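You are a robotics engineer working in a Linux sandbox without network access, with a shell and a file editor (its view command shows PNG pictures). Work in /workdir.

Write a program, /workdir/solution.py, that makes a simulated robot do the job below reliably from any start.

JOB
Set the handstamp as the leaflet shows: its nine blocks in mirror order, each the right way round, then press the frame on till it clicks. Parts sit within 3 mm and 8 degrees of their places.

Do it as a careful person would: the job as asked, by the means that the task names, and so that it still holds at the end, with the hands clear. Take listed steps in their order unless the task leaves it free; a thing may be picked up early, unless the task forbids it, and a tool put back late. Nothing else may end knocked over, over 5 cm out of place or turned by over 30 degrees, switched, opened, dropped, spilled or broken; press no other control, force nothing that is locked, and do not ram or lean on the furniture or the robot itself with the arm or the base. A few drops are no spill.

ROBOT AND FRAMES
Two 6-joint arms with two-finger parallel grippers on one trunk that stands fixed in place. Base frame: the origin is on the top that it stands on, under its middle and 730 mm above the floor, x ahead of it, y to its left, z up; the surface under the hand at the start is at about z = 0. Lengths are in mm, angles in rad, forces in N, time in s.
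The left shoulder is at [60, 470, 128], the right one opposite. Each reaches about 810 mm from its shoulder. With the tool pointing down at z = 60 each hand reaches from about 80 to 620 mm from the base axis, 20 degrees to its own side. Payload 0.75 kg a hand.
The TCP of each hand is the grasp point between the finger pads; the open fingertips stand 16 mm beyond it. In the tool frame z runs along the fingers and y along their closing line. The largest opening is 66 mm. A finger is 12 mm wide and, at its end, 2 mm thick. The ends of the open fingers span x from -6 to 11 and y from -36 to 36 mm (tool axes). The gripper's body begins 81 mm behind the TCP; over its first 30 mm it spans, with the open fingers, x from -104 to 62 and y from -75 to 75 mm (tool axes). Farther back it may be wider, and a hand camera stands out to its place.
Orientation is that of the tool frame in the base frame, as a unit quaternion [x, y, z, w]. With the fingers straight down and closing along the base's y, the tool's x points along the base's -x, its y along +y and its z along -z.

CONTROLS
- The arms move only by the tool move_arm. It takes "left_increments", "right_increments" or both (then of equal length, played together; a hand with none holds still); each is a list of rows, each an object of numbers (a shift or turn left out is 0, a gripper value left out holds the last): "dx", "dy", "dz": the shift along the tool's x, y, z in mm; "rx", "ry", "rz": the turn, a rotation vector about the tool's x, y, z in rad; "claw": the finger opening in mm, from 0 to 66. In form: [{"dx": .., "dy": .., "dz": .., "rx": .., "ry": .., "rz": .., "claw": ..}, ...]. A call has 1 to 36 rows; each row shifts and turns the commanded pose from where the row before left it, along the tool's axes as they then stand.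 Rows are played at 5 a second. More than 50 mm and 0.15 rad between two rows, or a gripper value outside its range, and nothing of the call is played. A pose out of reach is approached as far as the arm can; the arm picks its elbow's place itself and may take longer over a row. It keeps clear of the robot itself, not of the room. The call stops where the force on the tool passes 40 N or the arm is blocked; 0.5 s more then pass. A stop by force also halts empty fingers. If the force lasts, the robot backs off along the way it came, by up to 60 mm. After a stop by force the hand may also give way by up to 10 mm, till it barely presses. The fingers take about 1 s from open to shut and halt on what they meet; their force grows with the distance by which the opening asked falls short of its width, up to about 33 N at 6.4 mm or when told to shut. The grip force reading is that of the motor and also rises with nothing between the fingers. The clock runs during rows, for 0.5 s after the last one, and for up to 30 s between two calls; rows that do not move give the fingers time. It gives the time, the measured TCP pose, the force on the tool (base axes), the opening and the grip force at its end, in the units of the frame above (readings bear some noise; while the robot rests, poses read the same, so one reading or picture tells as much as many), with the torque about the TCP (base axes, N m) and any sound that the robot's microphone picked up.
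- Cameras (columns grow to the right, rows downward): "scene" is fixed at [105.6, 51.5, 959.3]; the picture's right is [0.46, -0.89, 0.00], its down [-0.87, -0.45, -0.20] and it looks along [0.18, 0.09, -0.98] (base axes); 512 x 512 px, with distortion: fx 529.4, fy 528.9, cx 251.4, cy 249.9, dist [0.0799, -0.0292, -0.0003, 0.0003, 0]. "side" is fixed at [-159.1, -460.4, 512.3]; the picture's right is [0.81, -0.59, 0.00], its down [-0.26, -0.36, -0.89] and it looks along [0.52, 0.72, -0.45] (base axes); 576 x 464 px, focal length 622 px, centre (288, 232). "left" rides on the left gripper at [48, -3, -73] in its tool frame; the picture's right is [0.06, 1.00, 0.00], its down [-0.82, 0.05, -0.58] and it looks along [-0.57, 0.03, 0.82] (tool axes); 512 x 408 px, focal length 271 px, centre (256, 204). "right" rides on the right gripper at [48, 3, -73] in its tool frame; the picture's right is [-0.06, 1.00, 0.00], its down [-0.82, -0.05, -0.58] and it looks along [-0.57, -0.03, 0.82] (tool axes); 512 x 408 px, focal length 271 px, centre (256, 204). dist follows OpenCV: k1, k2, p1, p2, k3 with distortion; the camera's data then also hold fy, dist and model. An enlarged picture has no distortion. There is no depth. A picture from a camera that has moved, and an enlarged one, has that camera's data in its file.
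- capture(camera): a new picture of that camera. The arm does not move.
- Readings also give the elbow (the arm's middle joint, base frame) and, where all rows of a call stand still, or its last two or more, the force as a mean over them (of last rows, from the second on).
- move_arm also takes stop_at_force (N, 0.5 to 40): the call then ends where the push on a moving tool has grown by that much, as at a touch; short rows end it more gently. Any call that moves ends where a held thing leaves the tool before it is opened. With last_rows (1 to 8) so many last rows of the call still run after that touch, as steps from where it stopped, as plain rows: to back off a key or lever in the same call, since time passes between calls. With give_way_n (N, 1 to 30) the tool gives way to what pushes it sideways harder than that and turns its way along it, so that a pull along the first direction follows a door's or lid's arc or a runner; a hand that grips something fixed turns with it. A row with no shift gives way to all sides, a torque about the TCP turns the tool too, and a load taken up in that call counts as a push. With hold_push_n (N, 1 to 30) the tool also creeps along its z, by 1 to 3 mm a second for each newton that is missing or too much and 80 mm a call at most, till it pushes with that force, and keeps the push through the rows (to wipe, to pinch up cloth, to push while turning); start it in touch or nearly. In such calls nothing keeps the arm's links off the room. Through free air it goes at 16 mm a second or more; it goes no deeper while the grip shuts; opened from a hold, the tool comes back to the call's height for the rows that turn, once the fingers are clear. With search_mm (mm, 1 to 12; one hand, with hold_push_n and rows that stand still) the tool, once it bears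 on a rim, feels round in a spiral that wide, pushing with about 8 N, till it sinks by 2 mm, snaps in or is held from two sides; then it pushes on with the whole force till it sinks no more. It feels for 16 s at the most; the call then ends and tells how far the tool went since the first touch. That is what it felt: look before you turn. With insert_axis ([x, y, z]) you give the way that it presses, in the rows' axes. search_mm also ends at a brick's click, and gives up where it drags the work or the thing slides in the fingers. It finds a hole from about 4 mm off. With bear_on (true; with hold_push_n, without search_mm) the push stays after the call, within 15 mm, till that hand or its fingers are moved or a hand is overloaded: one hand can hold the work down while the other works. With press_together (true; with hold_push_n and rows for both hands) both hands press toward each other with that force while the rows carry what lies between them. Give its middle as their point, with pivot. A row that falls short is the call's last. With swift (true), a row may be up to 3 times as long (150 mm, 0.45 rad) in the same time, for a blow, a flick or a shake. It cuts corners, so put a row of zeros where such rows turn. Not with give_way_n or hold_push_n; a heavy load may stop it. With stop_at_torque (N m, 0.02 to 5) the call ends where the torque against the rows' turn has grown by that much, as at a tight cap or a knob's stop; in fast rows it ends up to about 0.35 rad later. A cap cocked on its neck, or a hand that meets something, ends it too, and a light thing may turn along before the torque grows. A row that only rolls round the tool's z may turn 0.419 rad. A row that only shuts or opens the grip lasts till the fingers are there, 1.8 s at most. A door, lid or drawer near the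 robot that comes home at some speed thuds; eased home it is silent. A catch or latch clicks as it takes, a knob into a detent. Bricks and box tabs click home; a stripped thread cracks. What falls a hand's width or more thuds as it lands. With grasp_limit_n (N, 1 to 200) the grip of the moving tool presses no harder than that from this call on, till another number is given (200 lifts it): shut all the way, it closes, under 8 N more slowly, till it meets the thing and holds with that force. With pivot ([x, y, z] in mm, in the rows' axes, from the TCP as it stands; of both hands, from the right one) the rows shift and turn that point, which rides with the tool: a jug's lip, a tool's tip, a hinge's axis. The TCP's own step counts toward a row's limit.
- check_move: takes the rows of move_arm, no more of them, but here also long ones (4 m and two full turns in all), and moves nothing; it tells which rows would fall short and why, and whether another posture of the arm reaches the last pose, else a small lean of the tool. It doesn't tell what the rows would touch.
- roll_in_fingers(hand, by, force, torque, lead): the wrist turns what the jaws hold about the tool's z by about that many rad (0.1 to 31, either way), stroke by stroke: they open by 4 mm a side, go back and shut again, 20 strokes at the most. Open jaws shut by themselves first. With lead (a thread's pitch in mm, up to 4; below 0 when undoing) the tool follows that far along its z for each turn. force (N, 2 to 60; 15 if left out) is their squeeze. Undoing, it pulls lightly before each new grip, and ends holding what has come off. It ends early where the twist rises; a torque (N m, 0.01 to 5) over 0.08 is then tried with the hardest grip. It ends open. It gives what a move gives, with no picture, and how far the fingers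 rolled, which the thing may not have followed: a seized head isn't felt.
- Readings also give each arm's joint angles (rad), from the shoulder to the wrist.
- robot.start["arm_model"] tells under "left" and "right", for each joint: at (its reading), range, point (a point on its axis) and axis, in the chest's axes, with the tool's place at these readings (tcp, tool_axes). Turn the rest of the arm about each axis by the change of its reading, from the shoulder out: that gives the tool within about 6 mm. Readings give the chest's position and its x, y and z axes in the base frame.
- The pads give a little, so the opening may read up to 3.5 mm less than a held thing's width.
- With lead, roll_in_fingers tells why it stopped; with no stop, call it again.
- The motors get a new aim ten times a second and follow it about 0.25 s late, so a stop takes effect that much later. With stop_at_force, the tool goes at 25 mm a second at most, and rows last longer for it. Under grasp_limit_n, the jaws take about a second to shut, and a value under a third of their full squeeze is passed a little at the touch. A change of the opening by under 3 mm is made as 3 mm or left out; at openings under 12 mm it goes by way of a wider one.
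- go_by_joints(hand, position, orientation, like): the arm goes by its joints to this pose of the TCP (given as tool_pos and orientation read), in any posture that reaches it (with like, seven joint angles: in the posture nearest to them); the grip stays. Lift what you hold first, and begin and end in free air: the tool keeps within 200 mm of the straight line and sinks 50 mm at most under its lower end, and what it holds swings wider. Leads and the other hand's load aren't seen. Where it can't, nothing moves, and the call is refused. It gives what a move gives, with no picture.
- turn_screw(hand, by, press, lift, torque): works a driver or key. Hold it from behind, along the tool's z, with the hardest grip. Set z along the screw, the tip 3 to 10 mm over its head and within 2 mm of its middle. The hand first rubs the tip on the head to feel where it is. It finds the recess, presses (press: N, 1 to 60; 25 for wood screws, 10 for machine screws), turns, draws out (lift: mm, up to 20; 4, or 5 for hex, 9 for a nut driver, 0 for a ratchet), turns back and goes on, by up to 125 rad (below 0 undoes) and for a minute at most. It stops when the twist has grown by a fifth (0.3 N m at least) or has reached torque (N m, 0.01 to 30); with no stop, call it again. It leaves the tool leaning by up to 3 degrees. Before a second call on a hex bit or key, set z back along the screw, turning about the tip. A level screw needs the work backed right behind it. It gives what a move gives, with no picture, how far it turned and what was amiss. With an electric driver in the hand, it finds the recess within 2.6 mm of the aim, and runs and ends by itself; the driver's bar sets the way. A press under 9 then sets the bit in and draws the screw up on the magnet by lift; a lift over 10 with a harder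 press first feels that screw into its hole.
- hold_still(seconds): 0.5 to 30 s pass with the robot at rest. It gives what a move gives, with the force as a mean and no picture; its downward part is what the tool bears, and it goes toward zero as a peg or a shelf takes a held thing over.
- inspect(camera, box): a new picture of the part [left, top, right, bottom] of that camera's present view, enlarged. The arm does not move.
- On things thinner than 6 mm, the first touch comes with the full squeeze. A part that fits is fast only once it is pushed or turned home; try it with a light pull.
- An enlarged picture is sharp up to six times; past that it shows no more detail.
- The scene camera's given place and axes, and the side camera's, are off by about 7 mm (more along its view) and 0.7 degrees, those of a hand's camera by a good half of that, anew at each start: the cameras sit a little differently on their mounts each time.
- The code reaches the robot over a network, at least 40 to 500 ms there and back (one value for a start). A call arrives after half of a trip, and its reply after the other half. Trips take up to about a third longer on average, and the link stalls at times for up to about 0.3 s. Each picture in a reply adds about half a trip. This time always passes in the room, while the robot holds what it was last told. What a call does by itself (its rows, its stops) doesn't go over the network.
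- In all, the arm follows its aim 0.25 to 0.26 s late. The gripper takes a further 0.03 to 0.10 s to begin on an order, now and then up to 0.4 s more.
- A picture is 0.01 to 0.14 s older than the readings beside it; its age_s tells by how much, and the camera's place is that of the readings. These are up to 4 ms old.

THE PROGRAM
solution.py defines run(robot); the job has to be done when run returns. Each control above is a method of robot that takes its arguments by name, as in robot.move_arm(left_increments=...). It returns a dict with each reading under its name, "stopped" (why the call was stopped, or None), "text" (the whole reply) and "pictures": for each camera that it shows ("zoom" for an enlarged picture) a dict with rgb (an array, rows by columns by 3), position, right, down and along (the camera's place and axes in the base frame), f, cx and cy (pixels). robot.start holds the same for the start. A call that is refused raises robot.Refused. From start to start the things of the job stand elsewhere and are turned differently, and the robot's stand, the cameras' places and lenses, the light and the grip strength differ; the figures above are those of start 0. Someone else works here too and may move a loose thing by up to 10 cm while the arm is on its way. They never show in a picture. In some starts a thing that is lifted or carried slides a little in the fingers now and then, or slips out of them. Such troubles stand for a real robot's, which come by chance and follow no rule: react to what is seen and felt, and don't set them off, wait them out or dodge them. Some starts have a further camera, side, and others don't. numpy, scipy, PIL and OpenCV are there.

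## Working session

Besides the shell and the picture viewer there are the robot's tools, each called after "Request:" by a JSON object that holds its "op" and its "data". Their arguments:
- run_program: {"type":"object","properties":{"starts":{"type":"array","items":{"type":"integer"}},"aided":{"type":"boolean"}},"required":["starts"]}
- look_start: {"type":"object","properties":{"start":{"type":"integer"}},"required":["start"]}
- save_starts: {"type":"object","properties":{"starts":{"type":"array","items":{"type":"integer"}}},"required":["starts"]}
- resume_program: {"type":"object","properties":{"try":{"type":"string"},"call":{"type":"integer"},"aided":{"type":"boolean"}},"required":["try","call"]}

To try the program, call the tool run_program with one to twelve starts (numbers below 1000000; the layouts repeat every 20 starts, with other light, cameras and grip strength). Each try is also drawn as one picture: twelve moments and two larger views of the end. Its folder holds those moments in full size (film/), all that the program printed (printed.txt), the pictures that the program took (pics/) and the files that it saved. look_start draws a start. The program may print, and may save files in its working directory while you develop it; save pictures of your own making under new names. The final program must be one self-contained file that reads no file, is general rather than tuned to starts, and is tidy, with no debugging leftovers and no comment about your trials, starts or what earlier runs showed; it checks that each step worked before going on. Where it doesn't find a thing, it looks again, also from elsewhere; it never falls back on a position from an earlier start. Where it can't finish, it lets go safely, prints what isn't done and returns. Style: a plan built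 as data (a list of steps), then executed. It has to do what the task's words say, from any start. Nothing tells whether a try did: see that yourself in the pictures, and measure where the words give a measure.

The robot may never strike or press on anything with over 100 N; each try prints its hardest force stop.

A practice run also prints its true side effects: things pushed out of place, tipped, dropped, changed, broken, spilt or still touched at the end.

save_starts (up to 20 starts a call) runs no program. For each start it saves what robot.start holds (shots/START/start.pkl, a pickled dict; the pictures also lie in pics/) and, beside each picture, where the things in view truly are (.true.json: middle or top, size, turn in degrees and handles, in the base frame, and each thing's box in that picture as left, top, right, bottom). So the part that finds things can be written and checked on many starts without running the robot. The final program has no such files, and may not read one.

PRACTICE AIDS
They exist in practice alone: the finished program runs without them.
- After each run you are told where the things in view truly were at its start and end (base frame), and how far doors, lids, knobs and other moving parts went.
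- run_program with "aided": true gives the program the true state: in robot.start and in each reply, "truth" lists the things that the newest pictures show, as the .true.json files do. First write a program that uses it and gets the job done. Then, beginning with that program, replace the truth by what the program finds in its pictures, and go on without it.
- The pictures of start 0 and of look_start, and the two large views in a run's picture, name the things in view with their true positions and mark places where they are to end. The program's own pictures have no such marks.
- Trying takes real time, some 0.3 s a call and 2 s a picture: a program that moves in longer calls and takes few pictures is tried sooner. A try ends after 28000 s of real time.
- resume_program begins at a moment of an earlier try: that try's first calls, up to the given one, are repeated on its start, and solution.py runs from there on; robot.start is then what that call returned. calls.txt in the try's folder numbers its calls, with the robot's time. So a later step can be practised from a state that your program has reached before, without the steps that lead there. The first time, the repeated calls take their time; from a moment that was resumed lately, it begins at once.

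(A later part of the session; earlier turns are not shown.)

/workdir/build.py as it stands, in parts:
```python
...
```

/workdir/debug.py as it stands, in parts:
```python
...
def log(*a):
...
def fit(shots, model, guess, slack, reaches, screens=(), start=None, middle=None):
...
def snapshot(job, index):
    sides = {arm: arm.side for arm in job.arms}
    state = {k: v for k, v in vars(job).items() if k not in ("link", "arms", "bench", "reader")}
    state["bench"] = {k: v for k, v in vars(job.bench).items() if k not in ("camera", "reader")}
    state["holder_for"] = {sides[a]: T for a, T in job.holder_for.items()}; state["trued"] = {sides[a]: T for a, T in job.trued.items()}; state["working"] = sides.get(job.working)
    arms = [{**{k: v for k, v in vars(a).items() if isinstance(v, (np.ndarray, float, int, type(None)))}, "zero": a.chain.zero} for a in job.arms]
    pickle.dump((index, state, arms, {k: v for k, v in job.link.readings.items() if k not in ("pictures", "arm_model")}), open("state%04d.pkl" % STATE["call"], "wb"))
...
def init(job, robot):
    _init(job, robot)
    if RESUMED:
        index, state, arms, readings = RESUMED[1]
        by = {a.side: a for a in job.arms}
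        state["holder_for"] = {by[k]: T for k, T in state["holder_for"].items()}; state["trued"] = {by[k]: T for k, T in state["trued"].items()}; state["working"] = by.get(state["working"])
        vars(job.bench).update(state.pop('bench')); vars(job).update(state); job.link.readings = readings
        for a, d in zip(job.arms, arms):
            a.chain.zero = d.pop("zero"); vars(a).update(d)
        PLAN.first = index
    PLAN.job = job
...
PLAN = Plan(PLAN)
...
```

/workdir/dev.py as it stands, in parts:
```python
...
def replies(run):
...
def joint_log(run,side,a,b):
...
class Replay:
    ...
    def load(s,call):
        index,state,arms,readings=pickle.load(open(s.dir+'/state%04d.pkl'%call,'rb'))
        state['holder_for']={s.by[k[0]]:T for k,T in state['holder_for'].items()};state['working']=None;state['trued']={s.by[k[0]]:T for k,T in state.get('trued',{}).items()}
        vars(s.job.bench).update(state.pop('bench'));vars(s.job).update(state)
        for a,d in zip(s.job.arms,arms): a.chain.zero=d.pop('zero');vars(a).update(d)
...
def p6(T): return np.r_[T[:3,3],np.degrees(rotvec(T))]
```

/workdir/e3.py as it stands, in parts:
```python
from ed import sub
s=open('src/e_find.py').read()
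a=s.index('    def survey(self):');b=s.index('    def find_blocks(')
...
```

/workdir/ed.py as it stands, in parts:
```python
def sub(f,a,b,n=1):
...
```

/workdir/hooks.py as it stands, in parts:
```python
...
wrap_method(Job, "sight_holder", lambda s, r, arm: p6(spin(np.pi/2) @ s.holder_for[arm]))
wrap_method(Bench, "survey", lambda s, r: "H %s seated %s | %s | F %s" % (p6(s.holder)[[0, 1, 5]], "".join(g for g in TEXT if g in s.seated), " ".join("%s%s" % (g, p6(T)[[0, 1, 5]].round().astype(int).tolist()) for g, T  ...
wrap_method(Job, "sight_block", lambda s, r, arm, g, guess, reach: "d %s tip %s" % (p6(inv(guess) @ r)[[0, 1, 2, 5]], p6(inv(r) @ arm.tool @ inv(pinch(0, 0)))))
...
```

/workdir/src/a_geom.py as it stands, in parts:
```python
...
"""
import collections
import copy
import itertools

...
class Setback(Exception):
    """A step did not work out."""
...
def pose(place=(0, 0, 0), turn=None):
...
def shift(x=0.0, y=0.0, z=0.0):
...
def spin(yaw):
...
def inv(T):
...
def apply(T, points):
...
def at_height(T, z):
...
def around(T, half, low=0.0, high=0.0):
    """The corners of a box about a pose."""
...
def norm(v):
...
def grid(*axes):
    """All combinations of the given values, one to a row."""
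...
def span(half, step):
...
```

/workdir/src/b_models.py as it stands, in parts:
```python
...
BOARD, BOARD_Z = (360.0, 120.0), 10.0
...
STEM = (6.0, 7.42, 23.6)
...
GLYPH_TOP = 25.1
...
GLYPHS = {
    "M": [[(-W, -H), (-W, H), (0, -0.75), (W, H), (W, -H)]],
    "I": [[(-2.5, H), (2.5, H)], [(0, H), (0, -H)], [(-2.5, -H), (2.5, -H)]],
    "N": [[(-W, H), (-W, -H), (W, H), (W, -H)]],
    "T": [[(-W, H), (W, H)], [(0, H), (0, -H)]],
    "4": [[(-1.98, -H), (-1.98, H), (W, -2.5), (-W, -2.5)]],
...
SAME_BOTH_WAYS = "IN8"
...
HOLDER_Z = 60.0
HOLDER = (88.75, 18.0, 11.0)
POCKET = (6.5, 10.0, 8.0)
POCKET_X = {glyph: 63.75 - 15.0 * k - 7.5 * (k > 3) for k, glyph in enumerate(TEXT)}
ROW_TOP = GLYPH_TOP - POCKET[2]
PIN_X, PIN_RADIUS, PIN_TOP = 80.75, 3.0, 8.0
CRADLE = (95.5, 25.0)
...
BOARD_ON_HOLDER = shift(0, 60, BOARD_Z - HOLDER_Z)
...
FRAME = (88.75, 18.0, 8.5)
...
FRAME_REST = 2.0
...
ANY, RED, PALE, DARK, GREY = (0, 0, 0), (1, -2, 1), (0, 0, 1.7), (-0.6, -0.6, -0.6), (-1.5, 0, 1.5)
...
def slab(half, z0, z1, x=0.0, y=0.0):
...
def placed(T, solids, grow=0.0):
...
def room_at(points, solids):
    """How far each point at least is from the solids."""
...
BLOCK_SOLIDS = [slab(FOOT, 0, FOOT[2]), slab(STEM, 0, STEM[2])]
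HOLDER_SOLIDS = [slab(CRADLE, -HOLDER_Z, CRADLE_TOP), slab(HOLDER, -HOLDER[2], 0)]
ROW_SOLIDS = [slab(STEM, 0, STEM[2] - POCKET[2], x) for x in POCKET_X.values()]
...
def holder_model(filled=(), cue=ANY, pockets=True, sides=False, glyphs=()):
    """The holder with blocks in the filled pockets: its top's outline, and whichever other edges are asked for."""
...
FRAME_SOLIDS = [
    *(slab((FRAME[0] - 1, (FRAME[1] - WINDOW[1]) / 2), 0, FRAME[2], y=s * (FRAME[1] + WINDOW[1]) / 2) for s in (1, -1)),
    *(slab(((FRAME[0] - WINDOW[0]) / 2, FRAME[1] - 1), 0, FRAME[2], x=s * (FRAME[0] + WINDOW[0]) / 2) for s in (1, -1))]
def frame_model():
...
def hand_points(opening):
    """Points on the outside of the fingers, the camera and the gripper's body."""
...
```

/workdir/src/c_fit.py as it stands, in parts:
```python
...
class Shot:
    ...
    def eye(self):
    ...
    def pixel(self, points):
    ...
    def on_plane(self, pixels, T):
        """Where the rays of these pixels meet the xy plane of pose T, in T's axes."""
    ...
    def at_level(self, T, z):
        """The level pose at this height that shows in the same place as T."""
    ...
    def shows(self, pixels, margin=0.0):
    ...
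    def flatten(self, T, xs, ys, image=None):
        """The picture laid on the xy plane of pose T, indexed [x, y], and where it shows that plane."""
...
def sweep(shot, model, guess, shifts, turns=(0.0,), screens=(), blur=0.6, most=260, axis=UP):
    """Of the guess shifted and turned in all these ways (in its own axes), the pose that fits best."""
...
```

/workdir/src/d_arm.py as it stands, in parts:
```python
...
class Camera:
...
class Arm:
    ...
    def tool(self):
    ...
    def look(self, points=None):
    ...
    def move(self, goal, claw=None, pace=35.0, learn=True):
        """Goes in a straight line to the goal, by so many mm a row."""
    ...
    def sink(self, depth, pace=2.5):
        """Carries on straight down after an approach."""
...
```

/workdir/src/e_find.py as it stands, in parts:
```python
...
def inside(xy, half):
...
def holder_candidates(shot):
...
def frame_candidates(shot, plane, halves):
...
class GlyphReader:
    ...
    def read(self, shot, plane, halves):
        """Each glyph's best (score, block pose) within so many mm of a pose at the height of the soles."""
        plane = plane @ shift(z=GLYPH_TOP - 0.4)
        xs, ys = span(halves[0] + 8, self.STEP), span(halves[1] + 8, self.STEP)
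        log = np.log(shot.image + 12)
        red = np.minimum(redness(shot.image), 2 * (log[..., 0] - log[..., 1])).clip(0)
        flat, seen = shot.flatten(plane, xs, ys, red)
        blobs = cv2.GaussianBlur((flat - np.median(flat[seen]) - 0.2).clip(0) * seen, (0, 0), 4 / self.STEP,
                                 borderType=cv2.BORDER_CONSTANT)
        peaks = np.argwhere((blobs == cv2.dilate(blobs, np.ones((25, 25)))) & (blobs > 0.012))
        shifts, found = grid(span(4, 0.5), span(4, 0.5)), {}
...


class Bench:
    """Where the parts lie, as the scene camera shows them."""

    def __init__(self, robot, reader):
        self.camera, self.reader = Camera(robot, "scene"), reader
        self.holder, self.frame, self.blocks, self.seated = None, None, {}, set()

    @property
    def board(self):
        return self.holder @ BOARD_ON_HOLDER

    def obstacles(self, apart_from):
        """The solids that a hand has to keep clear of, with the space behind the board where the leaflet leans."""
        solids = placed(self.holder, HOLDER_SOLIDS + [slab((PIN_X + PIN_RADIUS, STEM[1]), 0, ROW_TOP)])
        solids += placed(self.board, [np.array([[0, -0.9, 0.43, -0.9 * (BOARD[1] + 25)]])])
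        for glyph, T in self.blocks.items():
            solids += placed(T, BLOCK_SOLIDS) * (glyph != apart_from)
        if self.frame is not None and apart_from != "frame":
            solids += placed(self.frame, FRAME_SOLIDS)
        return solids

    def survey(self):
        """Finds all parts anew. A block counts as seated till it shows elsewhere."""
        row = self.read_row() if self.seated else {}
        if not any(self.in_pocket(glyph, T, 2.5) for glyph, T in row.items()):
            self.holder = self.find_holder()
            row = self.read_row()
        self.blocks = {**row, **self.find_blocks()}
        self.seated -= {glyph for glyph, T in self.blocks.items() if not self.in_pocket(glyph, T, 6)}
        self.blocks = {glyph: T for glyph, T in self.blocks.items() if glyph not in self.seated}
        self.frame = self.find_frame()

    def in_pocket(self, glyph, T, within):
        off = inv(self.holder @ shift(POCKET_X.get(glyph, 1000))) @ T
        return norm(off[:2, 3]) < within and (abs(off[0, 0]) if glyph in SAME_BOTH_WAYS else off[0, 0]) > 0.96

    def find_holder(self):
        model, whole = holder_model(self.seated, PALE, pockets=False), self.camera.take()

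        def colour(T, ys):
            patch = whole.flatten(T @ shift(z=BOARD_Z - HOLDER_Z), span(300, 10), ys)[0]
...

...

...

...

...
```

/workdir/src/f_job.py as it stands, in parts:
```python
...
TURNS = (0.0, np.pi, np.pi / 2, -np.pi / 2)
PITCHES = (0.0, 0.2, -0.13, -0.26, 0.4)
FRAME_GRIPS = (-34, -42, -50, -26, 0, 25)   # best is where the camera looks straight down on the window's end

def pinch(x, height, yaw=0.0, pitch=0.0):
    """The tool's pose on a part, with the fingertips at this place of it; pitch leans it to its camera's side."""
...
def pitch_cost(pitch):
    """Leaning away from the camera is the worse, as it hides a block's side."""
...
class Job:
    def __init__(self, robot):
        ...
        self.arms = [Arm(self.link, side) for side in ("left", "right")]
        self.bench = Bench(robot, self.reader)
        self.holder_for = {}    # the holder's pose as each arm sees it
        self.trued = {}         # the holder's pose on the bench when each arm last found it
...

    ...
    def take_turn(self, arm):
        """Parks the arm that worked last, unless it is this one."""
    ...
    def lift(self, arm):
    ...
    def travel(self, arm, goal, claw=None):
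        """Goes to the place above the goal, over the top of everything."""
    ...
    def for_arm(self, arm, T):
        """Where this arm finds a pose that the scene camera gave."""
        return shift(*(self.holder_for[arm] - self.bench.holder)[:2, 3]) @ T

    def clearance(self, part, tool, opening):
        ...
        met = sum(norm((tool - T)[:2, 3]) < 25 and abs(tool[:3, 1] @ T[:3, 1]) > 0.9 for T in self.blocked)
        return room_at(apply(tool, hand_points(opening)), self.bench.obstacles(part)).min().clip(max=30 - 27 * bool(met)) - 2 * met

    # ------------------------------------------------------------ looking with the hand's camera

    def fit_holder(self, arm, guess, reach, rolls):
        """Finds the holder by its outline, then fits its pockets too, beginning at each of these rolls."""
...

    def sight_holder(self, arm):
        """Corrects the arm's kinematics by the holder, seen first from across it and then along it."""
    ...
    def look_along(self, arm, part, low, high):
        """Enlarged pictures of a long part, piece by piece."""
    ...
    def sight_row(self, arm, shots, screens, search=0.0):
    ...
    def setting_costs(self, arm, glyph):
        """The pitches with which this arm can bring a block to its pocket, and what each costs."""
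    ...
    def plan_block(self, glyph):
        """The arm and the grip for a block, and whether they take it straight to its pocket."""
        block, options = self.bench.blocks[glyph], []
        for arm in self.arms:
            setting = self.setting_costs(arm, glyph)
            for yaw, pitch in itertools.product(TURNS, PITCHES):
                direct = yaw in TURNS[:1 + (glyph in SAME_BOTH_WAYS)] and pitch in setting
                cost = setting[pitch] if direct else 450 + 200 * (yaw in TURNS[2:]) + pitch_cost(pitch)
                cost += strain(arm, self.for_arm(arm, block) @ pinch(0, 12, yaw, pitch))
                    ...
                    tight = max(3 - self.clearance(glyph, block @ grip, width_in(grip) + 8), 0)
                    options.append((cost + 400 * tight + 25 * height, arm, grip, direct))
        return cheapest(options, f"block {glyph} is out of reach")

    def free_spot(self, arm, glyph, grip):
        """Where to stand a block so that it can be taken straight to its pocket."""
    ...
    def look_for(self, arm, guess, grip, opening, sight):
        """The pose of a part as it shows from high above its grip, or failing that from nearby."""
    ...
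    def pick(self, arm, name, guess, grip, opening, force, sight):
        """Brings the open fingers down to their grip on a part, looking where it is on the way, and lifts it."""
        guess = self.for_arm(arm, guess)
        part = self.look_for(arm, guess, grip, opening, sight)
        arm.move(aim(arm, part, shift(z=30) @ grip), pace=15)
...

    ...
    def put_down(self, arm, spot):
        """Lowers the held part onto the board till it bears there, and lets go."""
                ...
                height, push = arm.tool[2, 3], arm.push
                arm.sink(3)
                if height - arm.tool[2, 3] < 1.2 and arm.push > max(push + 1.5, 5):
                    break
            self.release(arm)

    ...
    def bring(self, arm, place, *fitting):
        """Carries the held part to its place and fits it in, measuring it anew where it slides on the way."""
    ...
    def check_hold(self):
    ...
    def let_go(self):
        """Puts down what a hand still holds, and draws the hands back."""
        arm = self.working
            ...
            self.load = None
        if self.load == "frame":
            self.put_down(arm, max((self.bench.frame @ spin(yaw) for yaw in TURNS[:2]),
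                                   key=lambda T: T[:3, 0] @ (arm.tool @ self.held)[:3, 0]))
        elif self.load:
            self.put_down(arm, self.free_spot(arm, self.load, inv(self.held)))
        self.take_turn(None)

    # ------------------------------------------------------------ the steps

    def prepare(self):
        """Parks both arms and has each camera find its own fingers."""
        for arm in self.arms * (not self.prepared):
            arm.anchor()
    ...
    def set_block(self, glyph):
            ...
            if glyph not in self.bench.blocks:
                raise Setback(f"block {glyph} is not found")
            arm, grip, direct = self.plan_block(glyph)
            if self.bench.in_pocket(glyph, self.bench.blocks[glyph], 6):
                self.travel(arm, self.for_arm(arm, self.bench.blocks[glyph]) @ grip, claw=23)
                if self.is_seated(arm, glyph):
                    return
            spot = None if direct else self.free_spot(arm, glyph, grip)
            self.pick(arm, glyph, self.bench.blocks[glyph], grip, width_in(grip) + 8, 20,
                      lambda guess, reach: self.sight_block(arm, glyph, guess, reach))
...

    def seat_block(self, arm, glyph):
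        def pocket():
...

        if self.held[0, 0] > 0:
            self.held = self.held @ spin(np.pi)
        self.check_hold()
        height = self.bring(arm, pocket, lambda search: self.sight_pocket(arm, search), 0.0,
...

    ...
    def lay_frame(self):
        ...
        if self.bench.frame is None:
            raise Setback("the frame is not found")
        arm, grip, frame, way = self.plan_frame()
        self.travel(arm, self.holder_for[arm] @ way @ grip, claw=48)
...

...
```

```bash
cd /workdir && python3 -c "
from dev import *
joint_log('024_start104','right',246,266)
R=replies('024_start104')
for i in range(246,266):
    if 'text' in R[i][2] and R[i][0]!='inspect': print(i,R[i][0],R[i][2]['text'][:200].replace('\n',' | '))
"
```

```text
247 426.5 11 q [ 980.   167.3 1702.5 -106.  1527.6 -110.3] c-q [ -0.4 -32.7 -13.7  -0.3   6.6   1.3] [ 270.  -195.1  133.4]
248 433.8 36 q [1336.6  250.4 1585.1  -65.3 1087.5 2807. ] c-q [-12.8   5.3 -22.4   3.3 -20.5  91.5] [179.3 -20.4 130.8]
251 437.7 6 q [1332.6  271.3 1590.2   40.6 1064.9 2813.7] c-q [-0.2 -5.8 -0.6 -1.9 -2.1  1.1] [163.7 -13.7 120.1]
252 439.8 7 q [1322.   288.7 1628.9   31.4 1007.6 2822.3] c-q [ 1.6 -4.3  0.2 -2.8 -4.   1.9] [170.2 -15.6 101.7]
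254 442.3 6 q [1332.5  297.1 1641.5   31.2  981.3 2815.3] c-q [ 0.3 -3.2 -1.9  3.4 -3.8  0.9] [165.8 -13.4  94.8]
255 444.4 7 q [1325.4  312.2 1656.1   25.9  953.1 2828.2] c-q [-1.7 -5.7  0.3 -0.1 -5.5 -3.2] [170.1 -14.   84.2]
257 446.6 6 q [1333.1  301.6 1638.9   29.9  977.2 2820.4] c-q [ -0.7 -39.8  -6.2  -2.9  -1.6   0.1] [166.1 -12.   93.7]
258 448.7 7 q [1324.7  308.8 1661.2   12.3  943.  2831.4] c-q [-1.6 -6.3  2.3  5.7 -5.6 -1.7] [172.7 -14.1  84.6]
260 450.9 6 q [1332.2  296.1 1648.    13.7  968.5 2830.7] c-q [  0.1 -40.   -9.8   0.8  -0.    0.4] [168.9 -13.6  93.7]
261 453.0 7 q [1323.7  305.7 1664.9    5.4  935.8 2842.9] c-q [-0.2 -5.9  0.6 -0.  -2.1 -2.9] [174.3 -14.1  85.2]
263 455.3 6 q [1331.7  291.8 1652.6    5.5  961.1 2840.4] c-q [  0.9 -40.  -11.3  -2.8   1.1   0.1] [170.5 -13.8  94.5]
264 457.4 7 q [1322.5  302.6 1668.1   -7.4  932.1 2848.7] c-q [ 1.6 -5.8  1.8  0.9 -3.4  0.9] [176.8 -14.9  85.8]
266 460.1 8 q [1324.2  253.2 1580.8  -13.3 1065.2 2862.2] c-q [ -1.4 -35.9  -8.2  -2.9  -2.5   3.5] [177.3 -14.4 131.6]
247 move_arm clock: 426.5 | left_tool_pos: [302.5, 479.2, 241.0] | left_orientation: [-0.005, 1.0, 0.023, 0.009] | left_ft_force: [-0.8, -0.1, -0.7] | left_ft_torque: [0.03, -0.02, 0.01] | left_grip_width: 23.0 | left_finger_
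248 move_arm clock: 433.8 | left_tool_pos: [302.7, 479.2, 240.9] | left_orientation: [-0.005, 1.0, 0.023, 0.009] | left_ft_force: [-0.4, -0.2, -0.6] | left_ft_torque: [0.03, -0.03, 0.0] | left_grip_width: 23.0 | left_finger_f
249 go_by_joints clock: 434.8 | left_tool_pos: [302.7, 479.2, 240.9] | left_orientation: [-0.005, 1.0, 0.023, 0.009] | left_ft_force: [-0.3, 0.1, -0.3] | left_ft_torque: [0.01, -0.07, -0.02] | left_grip_width: 23.0 | left_finger_
251 move_arm clock: 437.7 | left_tool_pos: [302.7, 479.2, 240.9] | left_orientation: [-0.005, 1.0, 0.023, 0.009] | left_ft_force: [0.3, -0.3, -0.6] | left_ft_torque: [0.04, -0.01, -0.01] | left_grip_width: 23.0 | left_finger_
252 move_arm clock: 439.8 | left_tool_pos: [302.7, 479.2, 240.9] | left_orientation: [-0.005, 1.0, 0.023, 0.009] | left_ft_force: [-0.4, 0.0, -0.4] | left_ft_torque: [0.01, 0.0, -0.02] | left_grip_width: 23.0 | left_finger_fo
254 move_arm clock: 442.3 | left_tool_pos: [302.8, 479.1, 240.8] | left_orientation: [-0.005, 1.0, 0.023, 0.009] | left_ft_force: [-0.9, 0.4, -0.2] | left_ft_torque: [0.0, -0.03, 0.01] | left_grip_width: 23.0 | left_finger_fo
255 move_arm clock: 444.4 | left_tool_pos: [302.8, 479.1, 240.8] | left_orientation: [-0.005, 1.0, 0.023, 0.009] | left_ft_force: [-0.9, 0.7, 0.7] | left_ft_torque: [0.0, -0.02, -0.02] | left_grip_width: 23.0 | left_finger_fo
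257 move_arm clock: 446.6 | left_tool_pos: [302.8, 479.1, 240.7] | left_orientation: [-0.005, 1.0, 0.023, 0.008] | left_ft_force: [-1.1, -0.7, 0.4] | left_ft_torque: [0.0, 0.0, -0.04] | left_grip_width: 23.0 | left_finger_for
258 move_arm clock: 448.7 | left_tool_pos: [302.8, 479.1, 240.7] | left_orientation: [-0.005, 1.0, 0.023, 0.008] | left_ft_force: [-0.6, -0.2, 0.4] | left_ft_torque: [0.02, -0.03, -0.01] | left_grip_width: 23.0 | left_finger_
260 move_arm clock: 450.9 | left_tool_pos: [302.8, 479.1, 240.7] | left_orientation: [-0.005, 1.0, 0.023, 0.008] | left_ft_force: [-0.4, 0.2, -0.8] | left_ft_torque: [0.04, 0.0, -0.04] | left_grip_width: 23.0 | left_finger_fo
261 move_arm clock: 453.0 | left_tool_pos: [302.9, 479.1, 240.7] | left_orientation: [-0.005, 1.0, 0.023, 0.008] | left_ft_force: [-0.4, -0.3, 0.7] | left_ft_torque: [0.0, 0.0, -0.04] | left_grip_width: 23.0 | left_finger_for
263 move_arm clock: 455.3 | left_tool_pos: [302.9, 479.1, 240.6] | left_orientation: [-0.005, 1.0, 0.023, 0.008] | left_ft_force: [0.0, 0.2, -0.2] | left_ft_torque: [0.0, 0.0, -0.03] | left_grip_width: 23.0 | left_finger_forc
264 move_arm clock: 457.4 | left_tool_pos: [302.9, 479.1, 240.6] | left_orientation: [-0.005, 1.0, 0.023, 0.008] | left_ft_force: [-1.1, -0.3, 1.0] | left_ft_torque: [0.06, -0.02, 0.03] | left_grip_width: 23.0 | left_finger_f
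```

```bash
cd /workdir && cp -r src src_024 && cat ed.py && cat > e6.py <<'EOF'
from ed import sub
# sounds
sub('d', '''    """Calls the robot's controls and keeps the newest readings."""

    def __init__(self, robot):
        self.robot, self.readings, self.sounds = robot, robot.start, []
''', '''    """Calls the robot's controls, and keeps the newest readings and all that was heard."""

    def __init__(self, robot):
        self.robot, self.readings, self.sounds = robot, robot.start, ""
''')
sub('d', '''self.sounds.append(str(self.readings.get("heard", "")))''', '''self.sounds += str(self.readings.get("heard", ""))''')
sub('f', '''        self.prepared = self.laid = self.clicked = False
''', '''        self.taken_from = None  # where that part lay
        self.prepared = self.laid = False

    @property
    def clicked(self):
        return self.laid and any(sound in self.link.sounds for sound in ("snap", "click"))
''')
sub('f', '''                free = arm.sink(2.5)
                self.clicked = any(sound in self.link.sounds[-1] for sound in ("snap", "click"))
                if self.clicked or not free or arm.push > 38:
''', '''                if not arm.sink(2.5) or self.clicked or arm.push > 38:
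''')
sub('f', '''        self.check_hold()
        self.bring(arm, lambda: self.holder_for[arm] @ way,''', '''        self.check_hold()
        self.link.sounds = ""
        self.bring(arm, lambda: self.holder_for[arm] @ way,''')
# truing
sub('f', '''        self.trued = {}         # the holder's pose on the bench when each arm last found it
''', '''        self.trued = {}         # the holder's pose on the bench and for the arm, when the arm was trued by it
        self.lost = set(self.arms)  # the arms that have to find the holder
        self.failures = collections.Counter()   # how often an arm did not get a block into its pocket
''')
sub('f', '''        self.holder_for[arm] = holder
        self.trued[arm] = self.bench.holder
''', '''        self.holder_for[arm], self.trued[arm] = holder, (self.bench.holder, holder)
        self.lost.discard(arm)
''')
sub('f', '''            self.trued.pop(arm)
            raise Setback(f"the {arm.side} camera does not find the pocket")''', '''            self.lost.add(arm)
            raise Setback(f"the {arm.side} camera does not find the pocket")''')
sub('f', '''            self.trued.pop(arm)
            raise Setback(f"the {arm.side} camera does not find the row of blocks")''', '''            self.lost.add(arm)
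            raise Setback(f"the {arm.side} camera does not find the row of blocks")''')
sub('f', '''        for arm in self.arms[::-1]:
            if arm not in self.trued or norm((self.trued[arm] - self.bench.holder)[:3]) > 3:
                self.sight_holder(arm)
''', '''        """Has each arm find the holder, and again if that has moved. Under the frame it is followed from above."""
        for arm in self.arms[::-1]:
            if self.laid:
                self.holder_for[arm] = self.bench.holder @ inv(self.trued[arm][0]) @ self.trued[arm][1]
            elif arm in self.lost or norm((self.trued[arm][0] - self.bench.holder)[:3]) > 3:
                self.sight_holder(arm)
''')
sub('f', '''        holder, arm.chain.zero = self.bench.holder, arm.given.zero.copy()
''', '''        holder, arm.chain.zero = self.bench.holder, arm.given.zero.copy()
        self.lost.add(arm)
''')
sub('f', '''(0, 8, (0, 0.04, -0.04, 0.08, -0.08))):''', '''(0, 8, sorted(span(0.16, 0.04), key=abs))):''')
sub('f', '''        return {pitch: cost + pitch_cost(pitch) for pitch, cost in costs.items() if cost < np.inf}''',
'''        return {pitch: cost + pitch_cost(pitch) + 300 * self.failures[arm, glyph]
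                for pitch, cost in costs.items() if cost < np.inf}''')
sub('f', '''            if direct:
                return self.seat_block(arm, glyph)
''', '''            if direct:
                try:
                    return self.seat_block(arm, glyph)
                except Setback:
                    self.failures[arm, glyph] += 1
                    raise
''')
EOF
python3 e6.py && sed -i 's/state\["trued"\] = {sides\[a\]: T for a, T in job.trued.items()};/state["trued"] = {sides[a]: T for a, T in job.trued.items()}; state["lost"] = [sides[a] for a in job.lost]; state.pop("failures");/; s/state\["working"\] = by.get(state\["working"\])/state["working"] = by.get(state["working"]); state["lost"] = {by[k] for k in state["lost"]}/' debug.py && grep -n "lost" debug.py | cut -c1-100
```

```text
def sub(f,a,b,n=1):
    f={'a':'a_geom','b':'b_models','c':'c_fit','d':'d_arm','e':'e_find','f':'f_job','g':'g_plan'}.get(f,f)
    f=f if '.' in f else f'/workdir/src/{f}.py'
    s=open(f).read(); assert a in s,(f,a[:70]); open(f,'w').write(s.replace(a,b) if n==0 else s.replace(a,b,n))
62:    state["holder_for"] = {sides[a]: T for a, T in job.holder_for.items()}; state["trued"] = {sid
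72:        state["holder_for"] = {by[k]: T for k, T in state["holder_for"].items()}; state["trued"] 
```

```bash
cd /workdir && cat > e7.py <<'EOF'
from ed import sub
import re
# ---- bench takes any camera
s=open('src/e_find.py').read()
i=s.index('class Bench:')
s=s[:i]+'''class Bench:
    """Where the parts lie. Its finders take `look`, which gives a camera's picture of some points or of all."""

    def __init__(self, reader):
        self.reader = reader
        self.holder, self.frame, self.blocks, self.seated = None, None, {}, set()

    @property
    def board(self):
        return self.holder @ BOARD_ON_HOLDER

    def obstacles(self, apart_from):
        """The solids that a hand has to keep clear of, with the space behind the board where the leaflet leans."""
        solids = placed(self.holder, HOLDER_SOLIDS + [slab((PIN_X + PIN_RADIUS, STEM[1]), 0, ROW_TOP)])
        solids += placed(self.board, [np.array([[0, -0.9, 0.43, -0.9 * (BOARD[1] + 25)]])])
        for glyph, T in self.blocks.items():
            solids += placed(T, BLOCK_SOLIDS) * (glyph != apart_from)
        if self.frame is not None and apart_from != "frame":
            solids += placed(self.frame, FRAME_SOLIDS)
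        return solids

    def in_pocket(self, glyph, T, within):
        off = inv(self.holder @ shift(POCKET_X.get(glyph, 1000))) @ T
        return norm(off[:2, 3]) < within and (abs(off[0, 0]) if glyph in SAME_BOTH_WAYS else off[0, 0]) > 0.96

    def row_is_in_place(self, look):
        return bool(self.seated) and any(self.in_pocket(glyph, T, 2.5) for glyph, T in self.read_row(look).items())

    def take_stock(self, look):
        """Finds the loose parts anew. A block counts as seated till it shows elsewhere."""
        self.blocks = self.find_blocks(look)
        self.seated -= {glyph for glyph, T in self.blocks.items() if not self.in_pocket(glyph, T, 6)}
        self.blocks = {glyph: T for glyph, T in self.blocks.items() if glyph not in self.seated}
        self.frame = self.find_frame(look)

    def find_holder(self, look):
        model, whole = holder_model(self.seated, PALE, pockets=False), look()

        def colour(T, ys):
            patch, seen = whole.flatten(T @ shift(z=BOARD_Z - HOLDER_Z), span(300, 10), ys)
            return np.median(np.log(patch[seen] + 12), axis=0) if seen.any() else np.zeros(3)

        for guess in holder_candidates(whole):
            shot = look(around(guess, (105, 35)))
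            rough = sweep(shot, model, guess, grid(span(8, 1), span(5, 1), (-20, 0, 20)), span(0.04, 0.02))
            seen = fit([shot], model, rough, (4, 4, 15, 0.01, 0.01, 0.04), (2, 1.2, 0.8))
            if seen.found > 0.8 and seen.count > 150:
                # The board reaches far out behind the holder only; in doubt, the holder faces the robot.
                T = shot.at_level(seen.pose, HOLDER_Z)
                return min((T, T @ spin(np.pi)), key=lambda way: norm(
                    colour(way, np.arange(75, 166, 10)) - colour(way, span(45, 5))) - 0.2 * way[0, 1])
        return None

    def find_blocks(self, look):
        """The upright blocks on the holder and on the board."""
        found, whole = {}, look()
        for x, y in grid(span(296, 148), (-65, 65)):
            tile = self.board @ shift(x, y)
            if not whole.shows(whole.pixel(around(tile, (50, 45)))).any():
                continue
            shot = look(around(tile, (84, 76), 0, GLYPH_TOP))
            for glyph, (score, T) in self.reader.read(shot, tile, (84, 76)).items():
                over = shot.on_plane(shot.pixel(apply(T, (0, 0, GLYPH_TOP))), self.holder @ shift(z=ROW_TOP))
                if score > found.get(glyph, (0,))[0] and not inside(over, HOLDER):
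                    found[glyph] = (score, T)
        return {**self.read_row(look), **{glyph: T for glyph, (_, T) in found.items()}}

    def read_row(self, look):
        soles = self.holder @ shift(z=-POCKET[2])
        found = self.reader.read(look(around(soles, (95, 25), 0, GLYPH_TOP)), soles, HOLDER)
        return {glyph: T for glyph, (_, T) in found.items()}

    def find_frame(self, look):
        """The frame, if it lies on the board."""
        model = frame_model()
        for guess in frame_candidates(look(), self.board @ shift(z=FRAME[2]), np.subtract(BOARD, 10)):
            guess = at_height(guess, BOARD_Z)
            shot = look(around(guess, (105, 35)))
            rough = sweep(shot, model, guess, grid(span(12, 1), span(6, 1), [0]), span(0.06, 0.02))
            seen = fit([shot], model, rough, (4, 4, 3, 0.005, 0.005, 0.04), (2, 1.2, 0.8))
            if seen.found > 0.55 and seen.count > 250 and not inside(apply(inv(self.holder), seen.pose[:3, 3]), CRADLE):
                return shot.at_level(seen.pose, BOARD_Z)
        return None
'''
open('src/e_find.py','w').write(s)
sub('e','''        flat, seen = shot.flatten(plane, xs, ys, red)
''','''        flat, seen = shot.flatten(plane, xs, ys, red)
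        if not seen.any():
            return {}
''')
sub('f','''        self.bench = Bench(robot, self.reader)
''','''        self.scene, self.bench = Camera(robot, "scene"), Bench(self.reader)
''')
sub('f','''        return shift(*(self.holder_for[arm] - self.bench.holder)[:2, 3]) @ T
''','''        return shift(*(self.holder_for[arm] - self.bench.holder)[:2, 3]) @ T if arm in self.holder_for else T
''')
sub('f','''        return room_at(apply(tool, hand_points(opening)), self.bench.obstacles(part)).min().clip(max=30 - 27 * bool(met)) - 2 * met
''','''        room = room_at(apply(tool, hand_points(opening)), self.bench.obstacles(part)).min()
        return min(room, 3 if met else 30) - 2 * met
''')
sub('f','''    def fit_holder(self''','''    def search(self, what, find):
        """Looks for a thing with the hands' cameras from high up, one place after the other."""
        for (x, y), arm in itertools.product(LOOKOUTS, self.arms):
            self.take_turn(arm)
            self.lift(arm)
            arm.move(shift(x, y * np.sign(arm.chain.shoulder[1])) @ spin(-np.pi / 2 * 0) @ pinch(0, 235, 0, -0.4), claw=66)
            T = find(arm.look)
            if T is not None:
                return inv(self.for_arm(arm, np.eye(4))) @ T
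        raise Setback(f"{what} is not found")

    def fit_holder(self''')
sub('f',' @ spin(-np.pi / 2 * 0)','')
sub('f','''FRAME_GRIPS =''','''LOOKOUTS = ((270, 110), (300, 280), (330, 10))   # on each arm's own side
FRAME_GRIPS =''')
sub('f','''        self.take_turn(None)
        self.bench.survey()
''','''        self.take_turn(None)
        if not self.bench.row_is_in_place(self.scene.take):
            holder = self.bench.find_holder(self.scene.take)
            self.bench.holder = self.search("the holder", self.bench.find_holder) if holder is None else holder
            self.take_turn(None)
        self.bench.take_stock(self.scene.take)
''')
sub('f','''                raise Setback(f"block {glyph} is not found")
            arm, grip, direct = self.plan_block(glyph)
            if self.bench.in_pocket(glyph, self.bench.blocks[glyph], 6):
                self.travel(arm, self.for_arm(arm, self.bench.blocks[glyph]) @ grip, claw=23)
''','''                self.bench.blocks[glyph] = self.search(
                    f"block {glyph}", lambda look: self.bench.find_blocks(look).get(glyph))
            arm, block, grip, direct = self.plan_block(glyph)
            if self.bench.in_pocket(glyph, block, 6):
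                self.travel(arm, self.for_arm(arm, block) @ grip, claw=23)
''')
sub('f','''self.pick(arm, glyph, self.bench.blocks[glyph], grip,''','''self.pick(arm, glyph, block, grip,''')
sub('f','''        if self.held[0, 0] > 0:
            self.held = self.held @ spin(np.pi)
''','')
sub('f','''        """The arm and the grip for a block, and whether they take it straight to its pocket."""
        block, options = self.bench.blocks[glyph], []
        for arm in self.arms:
            setting = self.setting_costs(arm, glyph)
            for yaw, pitch in itertools.product(TURNS, PITCHES):
                direct = yaw in TURNS[:1 + (glyph in SAME_BOTH_WAYS)] and pitch in setting
''','''        """The arm, the block's pose and the grip on it, and whether they take it straight to its pocket."""
        ways, options = [self.bench.blocks[glyph] @ spin(yaw) for yaw in TURNS[:1 + (glyph in SAME_BOTH_WAYS)]], []
        for arm in self.arms:
            setting = self.setting_costs(arm, glyph)
            for block, yaw, pitch in itertools.product(ways, TURNS[::len(ways)], PITCHES):
                direct = yaw == 0 and pitch in setting
''')
sub('f','''25 * height, arm, grip, direct))''','''25 * height, arm, block, grip, direct))''')
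sub('f','''            raise Setback("the frame is not found")
''','''            self.bench.frame = self.search("the frame", self.bench.find_frame)
''')
sub('f','''        guess = self.for_arm(arm, guess)
        part = self.look_for(''','''        self.taken_from = guess
        part = self.look_for(''')
sub('f','''part = self.look_for(arm, guess, grip''','''part = self.look_for(arm, self.for_arm(arm, guess), grip''')
sub('f','''                arm.sink(3)
                if height - arm.tool[2, 3] < 1.2 and arm.push > max(push + 1.5, 5):
''','''                if not arm.sink(3) or height - arm.tool[2, 3] < 1.2 and arm.push > max(push + 1.5, 5):
''')
sub('f','''        """Puts down what a hand still holds, and draws the hands back."""''','''        """Puts down what a hand still holds, on a free spot or else where it came from, and draws the hands back."""''')
sub('f','''        if self.load == "frame":
            self.put_down(arm, max((self.bench.frame @ spin(yaw) for yaw in TURNS[:2]),
                                   key=lambda T: T[:3, 0] @ (arm.tool @ self.held)[:3, 0]))
        elif self.load:
            self.put_down(arm, self.free_spot(arm, self.load, inv(self.held)))
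''','''        if self.load in GLYPHS:
            with contextlib.suppress(Setback):
                self.put_down(arm, self.free_spot(arm, self.load, inv(self.held)))
        if self.load:
            with contextlib.suppress(Setback):
                self.put_down(arm, self.taken_from)
''')
sub('a','import collections\n','import collections\nimport contextlib\n')
EOF
python3 e7.py && sed -i 's/wrap_method(Bench, "survey"/wrap_method(Bench, "take_stock"/; s/lambda s, r: "H %s seated/lambda s, r, *a: "H %s seated/; s/^wrap_method(Job, "plan_block".*/wrap_method(Job, "plan_block", lambda s, r, g: "%s %s %s clear %.1f" % (r[0].side, p6(r[2] @ inv(pinch(0, 0)))[[2, 4, 5]], r[3], s.clearance(g, r[1] @ r[2], width_in(r[2]) + 8)))/' hooks.py && echo 'wrap_method(Job, "search", lambda s, r, *a: p6(r)[[0, 1, 2, 5]], True)' >> hooks.py && sed -i 's/("link", "arms", "bench", "reader")/("link", "arms", "bench", "reader", "scene")/' debug.py && grep -h "take_stock\|survey" runs/024_*/log.txt | grep -o "nd_frame:.*\|d_holder:[^ ]*" | sort | uniq -c | sort -k2 | awk '{print $2,$3}' | tr '\n' ' ' | cut -c1-2500
```

```text
d_holder:0.82/0.00/234  d_holder:0.83/0.00/235  d_holder:1.00/0.00/283  d_holder:1.00/0.00/284  nd_frame:0.47/0.00/328 nd_frame:0.42/0.00/298 nd_frame:0.47/0.00/330 nd_frame:0.42/0.00/299 nd_frame:0.47/0.00/335 nd_frame:0.39/0.00/274 nd_frame:0.47/0.00/339 nd_frame:0.38/0.00/270 nd_frame:0.48/0.00/334 nd_frame:0.38/0.00/270 nd_frame:0.48/0.00/334 nd_frame:0.43/0.00/300 nd_frame:0.48/0.00/338 nd_frame:0.48/0.00/340 nd_frame:0.48/0.00/339 nd_frame:0.44/0.00/310 nd_frame:0.49/0.00/338 nd_frame:0.43/0.00/302 nd_frame:0.49/0.00/351 nd_frame:0.48/0.00/341 nd_frame:0.51/0.00/357 nd_frame:0.49/0.00/345 nd_frame:0.55/0.00/381 nd_frame:0.53/0.00/378 nd_frame:0.56/0.00/397 nd_frame:0.47/0.00/336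 nd_frame:0.56/0.00/402 nd_frame:0.47/0.00/336 nd_frame:0.62/0.00/445 nd_frame:0.50/0.00/358 nd_frame:0.77/0.00/543 nd_frame:0.67/0.00/473 nd_frame:0.88/0.00/629  nd_frame:0.88/0.00/630  nd_frame:0.89/0.00/638  nd_frame:0.90/0.00/642  nd_frame:0.91/0.00/650  nd_frame:0.91/0.00/651  nd_frame:0.91/0.00/655  nd_frame:0.96/0.00/677  nd_frame:0.96/0.00/686  nd_frame:0.97/0.00/679  nd_frame:0.97/0.00/684  nd_frame:0.97/0.00/687  nd_frame:0.97/0.00/692  nd_frame:0.97/0.00/694  nd_frame:0.97/0.00/696  nd_frame:0.99/0.00/693  nd_frame:1.00/0.00/694  nd_frame:1.00/0.00/695  nd_frame:1.00/0.00/713  nd_frame:1.00/0.00/714  
```

```bash
cd /workdir && python3 - <<'EOF'
from ed import sub
sub('e','seen.found > 0.55 and seen.count > 250 and not inside(apply(inv(self.holder), seen.pose[:3, 3]), CRADLE)','seen.found > 0.7 and seen.count > 350 and not inside(apply(inv(self.holder), seen.pose[:3, 3]), CRADLE)')
sub('dev.py',"state['trued']={","state.pop('lost',0);state['trued']={")
EOF
cat > t_fr.py <<'EOF'
from dev import *
import re
for d in sorted(glob.glob('runs/024_*')):
    L=open(d+'/log.txt').read().split('\n');i=next(k for k,l in enumerate(L) if '> press_frame' in l)
    c0=int(L[i].split()[1][1:]);rows=[l for l in L[i:] if 'sight_row' in l][:3]
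    R=Replay(d[5:],c0);job=R.job;out=[]
    for l in rows:
        c=int(l.split()[1][1:]);shots=[R.shot(k)[0] for k in (c-2,c-1,c)];arm=R.shot(c)[1]
        job.sight_row(arm,shots,arm.fingers,6)
        H=job.holder_for[arm];rest=H@shift(z=FRAME_REST)
        seen=fit(shots,frame_model(),rest,(2,2,2,0.01,0.01,0.02),(3,2,1,0.6),arm.fingers+placed(H,ROW_SOLIDS,0.7))
        out.append('%.2f/%d %s'%(seen.found,seen.count,p6(inv(H)@seen.pose)[:3]))
    print(d[-3:],*out)
EOF
python3 t_fr.py
```

```text
103 0.98/242 [ 0.1  -0.37  1.99] 0.99/262 [ 0.06 -0.33  2.64] 1.00/235 [-0.02 -0.4   2.58]
104 1.00/295 [1.09 0.03 0.75] 1.00/217 [1.08 0.07 1.08] 1.00/198 [1.02 0.09 1.32]
106 1.00/238 [-0.   -0.21  1.78] 1.00/210 [-0.22 -0.23  1.56] 1.00/209 [-0.3  -0.22  1.68]
117 1.00/242 [0.72 0.06 1.67] 1.00/199 [0.96 0.06 1.33] 1.00/190 [0.88 0.06 1.55]
118 1.00/279 [-0.16 -0.42  1.57] 1.00/230 [-0.48 -0.27  1.16] 1.00/195 [-0.49 -0.16  1.24]
119 1.00/238 [0.85 0.18 1.78] 0.99/192 [0.89 0.21 1.81] 1.00/191 [0.8  0.18 2.03]
129 1.00/228 [0.59 0.05 0.4 ] 0.99/192 [0.66 0.03 0.66] 1.00/183 [0.59 0.04 0.93]
130 1.00/228 [-0.75  0.15  0.87] 1.00/208 [-0.94  0.15  0.9 ] 0.98/196 [-1.01  0.14  1.07]
131 0.99/231 [-0.35 -0.06  1.12] 1.00/200 [-0.59 -0.13  1.07] 1.00/197 [-0.58 -0.09  1.3 ]
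135 0.99/238 [-0.65 -0.24  0.9 ] 1.00/212 [-0.72 -0.27  1.36] 1.00/212 [-0.77 -0.28  1.43]
```

```bash
cd /workdir && sed -i "s/'> press_frame' in l/'> lay_frame' in l/; s/if 'sight_row' in l\]\[:3\]/if 'sight_row' in l][:1]/" t_fr.py && python3 t_fr.py
```

```text
103 0.95/278 [-4.57 -0.17 -9.78]
104 0.98/285 [ 0.73 -0.24 -8.25]
106 0.99/289 [-0.69 -0.23 -9.33]
117 0.97/286 [ 1.38 -0.48 -8.34]
118 0.86/281 [ -2.33  -0.43 -10.  ]
119 1.00/285 [ 0.34  0.16 -7.69]
129 0.99/288 [ 0.6   0.13 -8.89]
130 0.99/289 [-1.16  0.37 -9.51]
131 0.97/285 [-0.41 -0.01 -8.1 ]
135 0.99/292 [-1.39  0.12 -8.66]
```

```bash
cd /workdir && python3 - <<'EOF'
from ed import sub
sub('f','''    # ------------------------------------------------------------ choosing arms''','''    def sight_stamp(self, arm, way, search):
        """Finds the row, and looks whether the frame lies down round it."""
        shots = self.look_along(arm, self.holder_for[arm] @ way, 0, 20)
        self.sight_row(arm, shots, arm.fingers, search)
        rest = self.holder_for[arm] @ way @ shift(z=FRAME_REST)
        seen = fit(shots, frame_model(), rest, (2, 2, 2, 0.01, 0.01, 0.02), (3, 2, 1, 0.6),
                   arm.fingers + placed(self.holder_for[arm], ROW_SOLIDS, 0.7))
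        self.laid = seen.found > 0.7 and norm((seen.pose - rest)[:3, 3]) < 5
        if not self.laid:
            raise Setback("the frame does not lie on the holder")

    # ------------------------------------------------------------ choosing arms''')
sub('f','''            self.sight_row(arm, self.look_along(arm, self.holder_for[arm] @ way, 0, 20), arm.fingers, 6)
''','''            self.sight_stamp(arm, way, 6)
''')
sub('f','''                self.sight_row(arm, self.look_along(arm, self.holder_for[arm] @ way, 0, 20), arm.fingers, 3)
''','''                self.sight_stamp(arm, way, 3)
''')
EOF
cat > blind.py <<'EOF'
_scene_holder = Bench.find_holder
_stock = Bench.take_stock
def fh(self, look):
    T = _scene_holder(self, look)
    if getattr(look, "__name__", "") == "take" and int(abs(T[1, 3]) * 10) % 2 + 1: log("SCENE HOLDER", p6(T)); return None
    return T
Bench.find_holder = fh
def st(self, look):
    _stock(self, look)
    for g in "MI7": self.blocks.pop(g, None)
    self.frame = None
Bench.take_stock = st
def frame_search(job):
    job.search("the frame", job.bench.find_frame)
def block_search(job):
    for g in "NT4238": log("SCENE", g, p6(job.bench.blocks[g])[[0, 1, 5]]); job.search(g, lambda look: job.bench.find_blocks(look).get(g))
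Job.frame_search = frame_search; Job.block_search = block_search
PLAN[3:] = [("fs", frame_search), ("bs", block_search), PLAN[3], PLAN[4]]
TRIES = 2
EOF
python3 build.py blind.py
```

```text
(no output)
```

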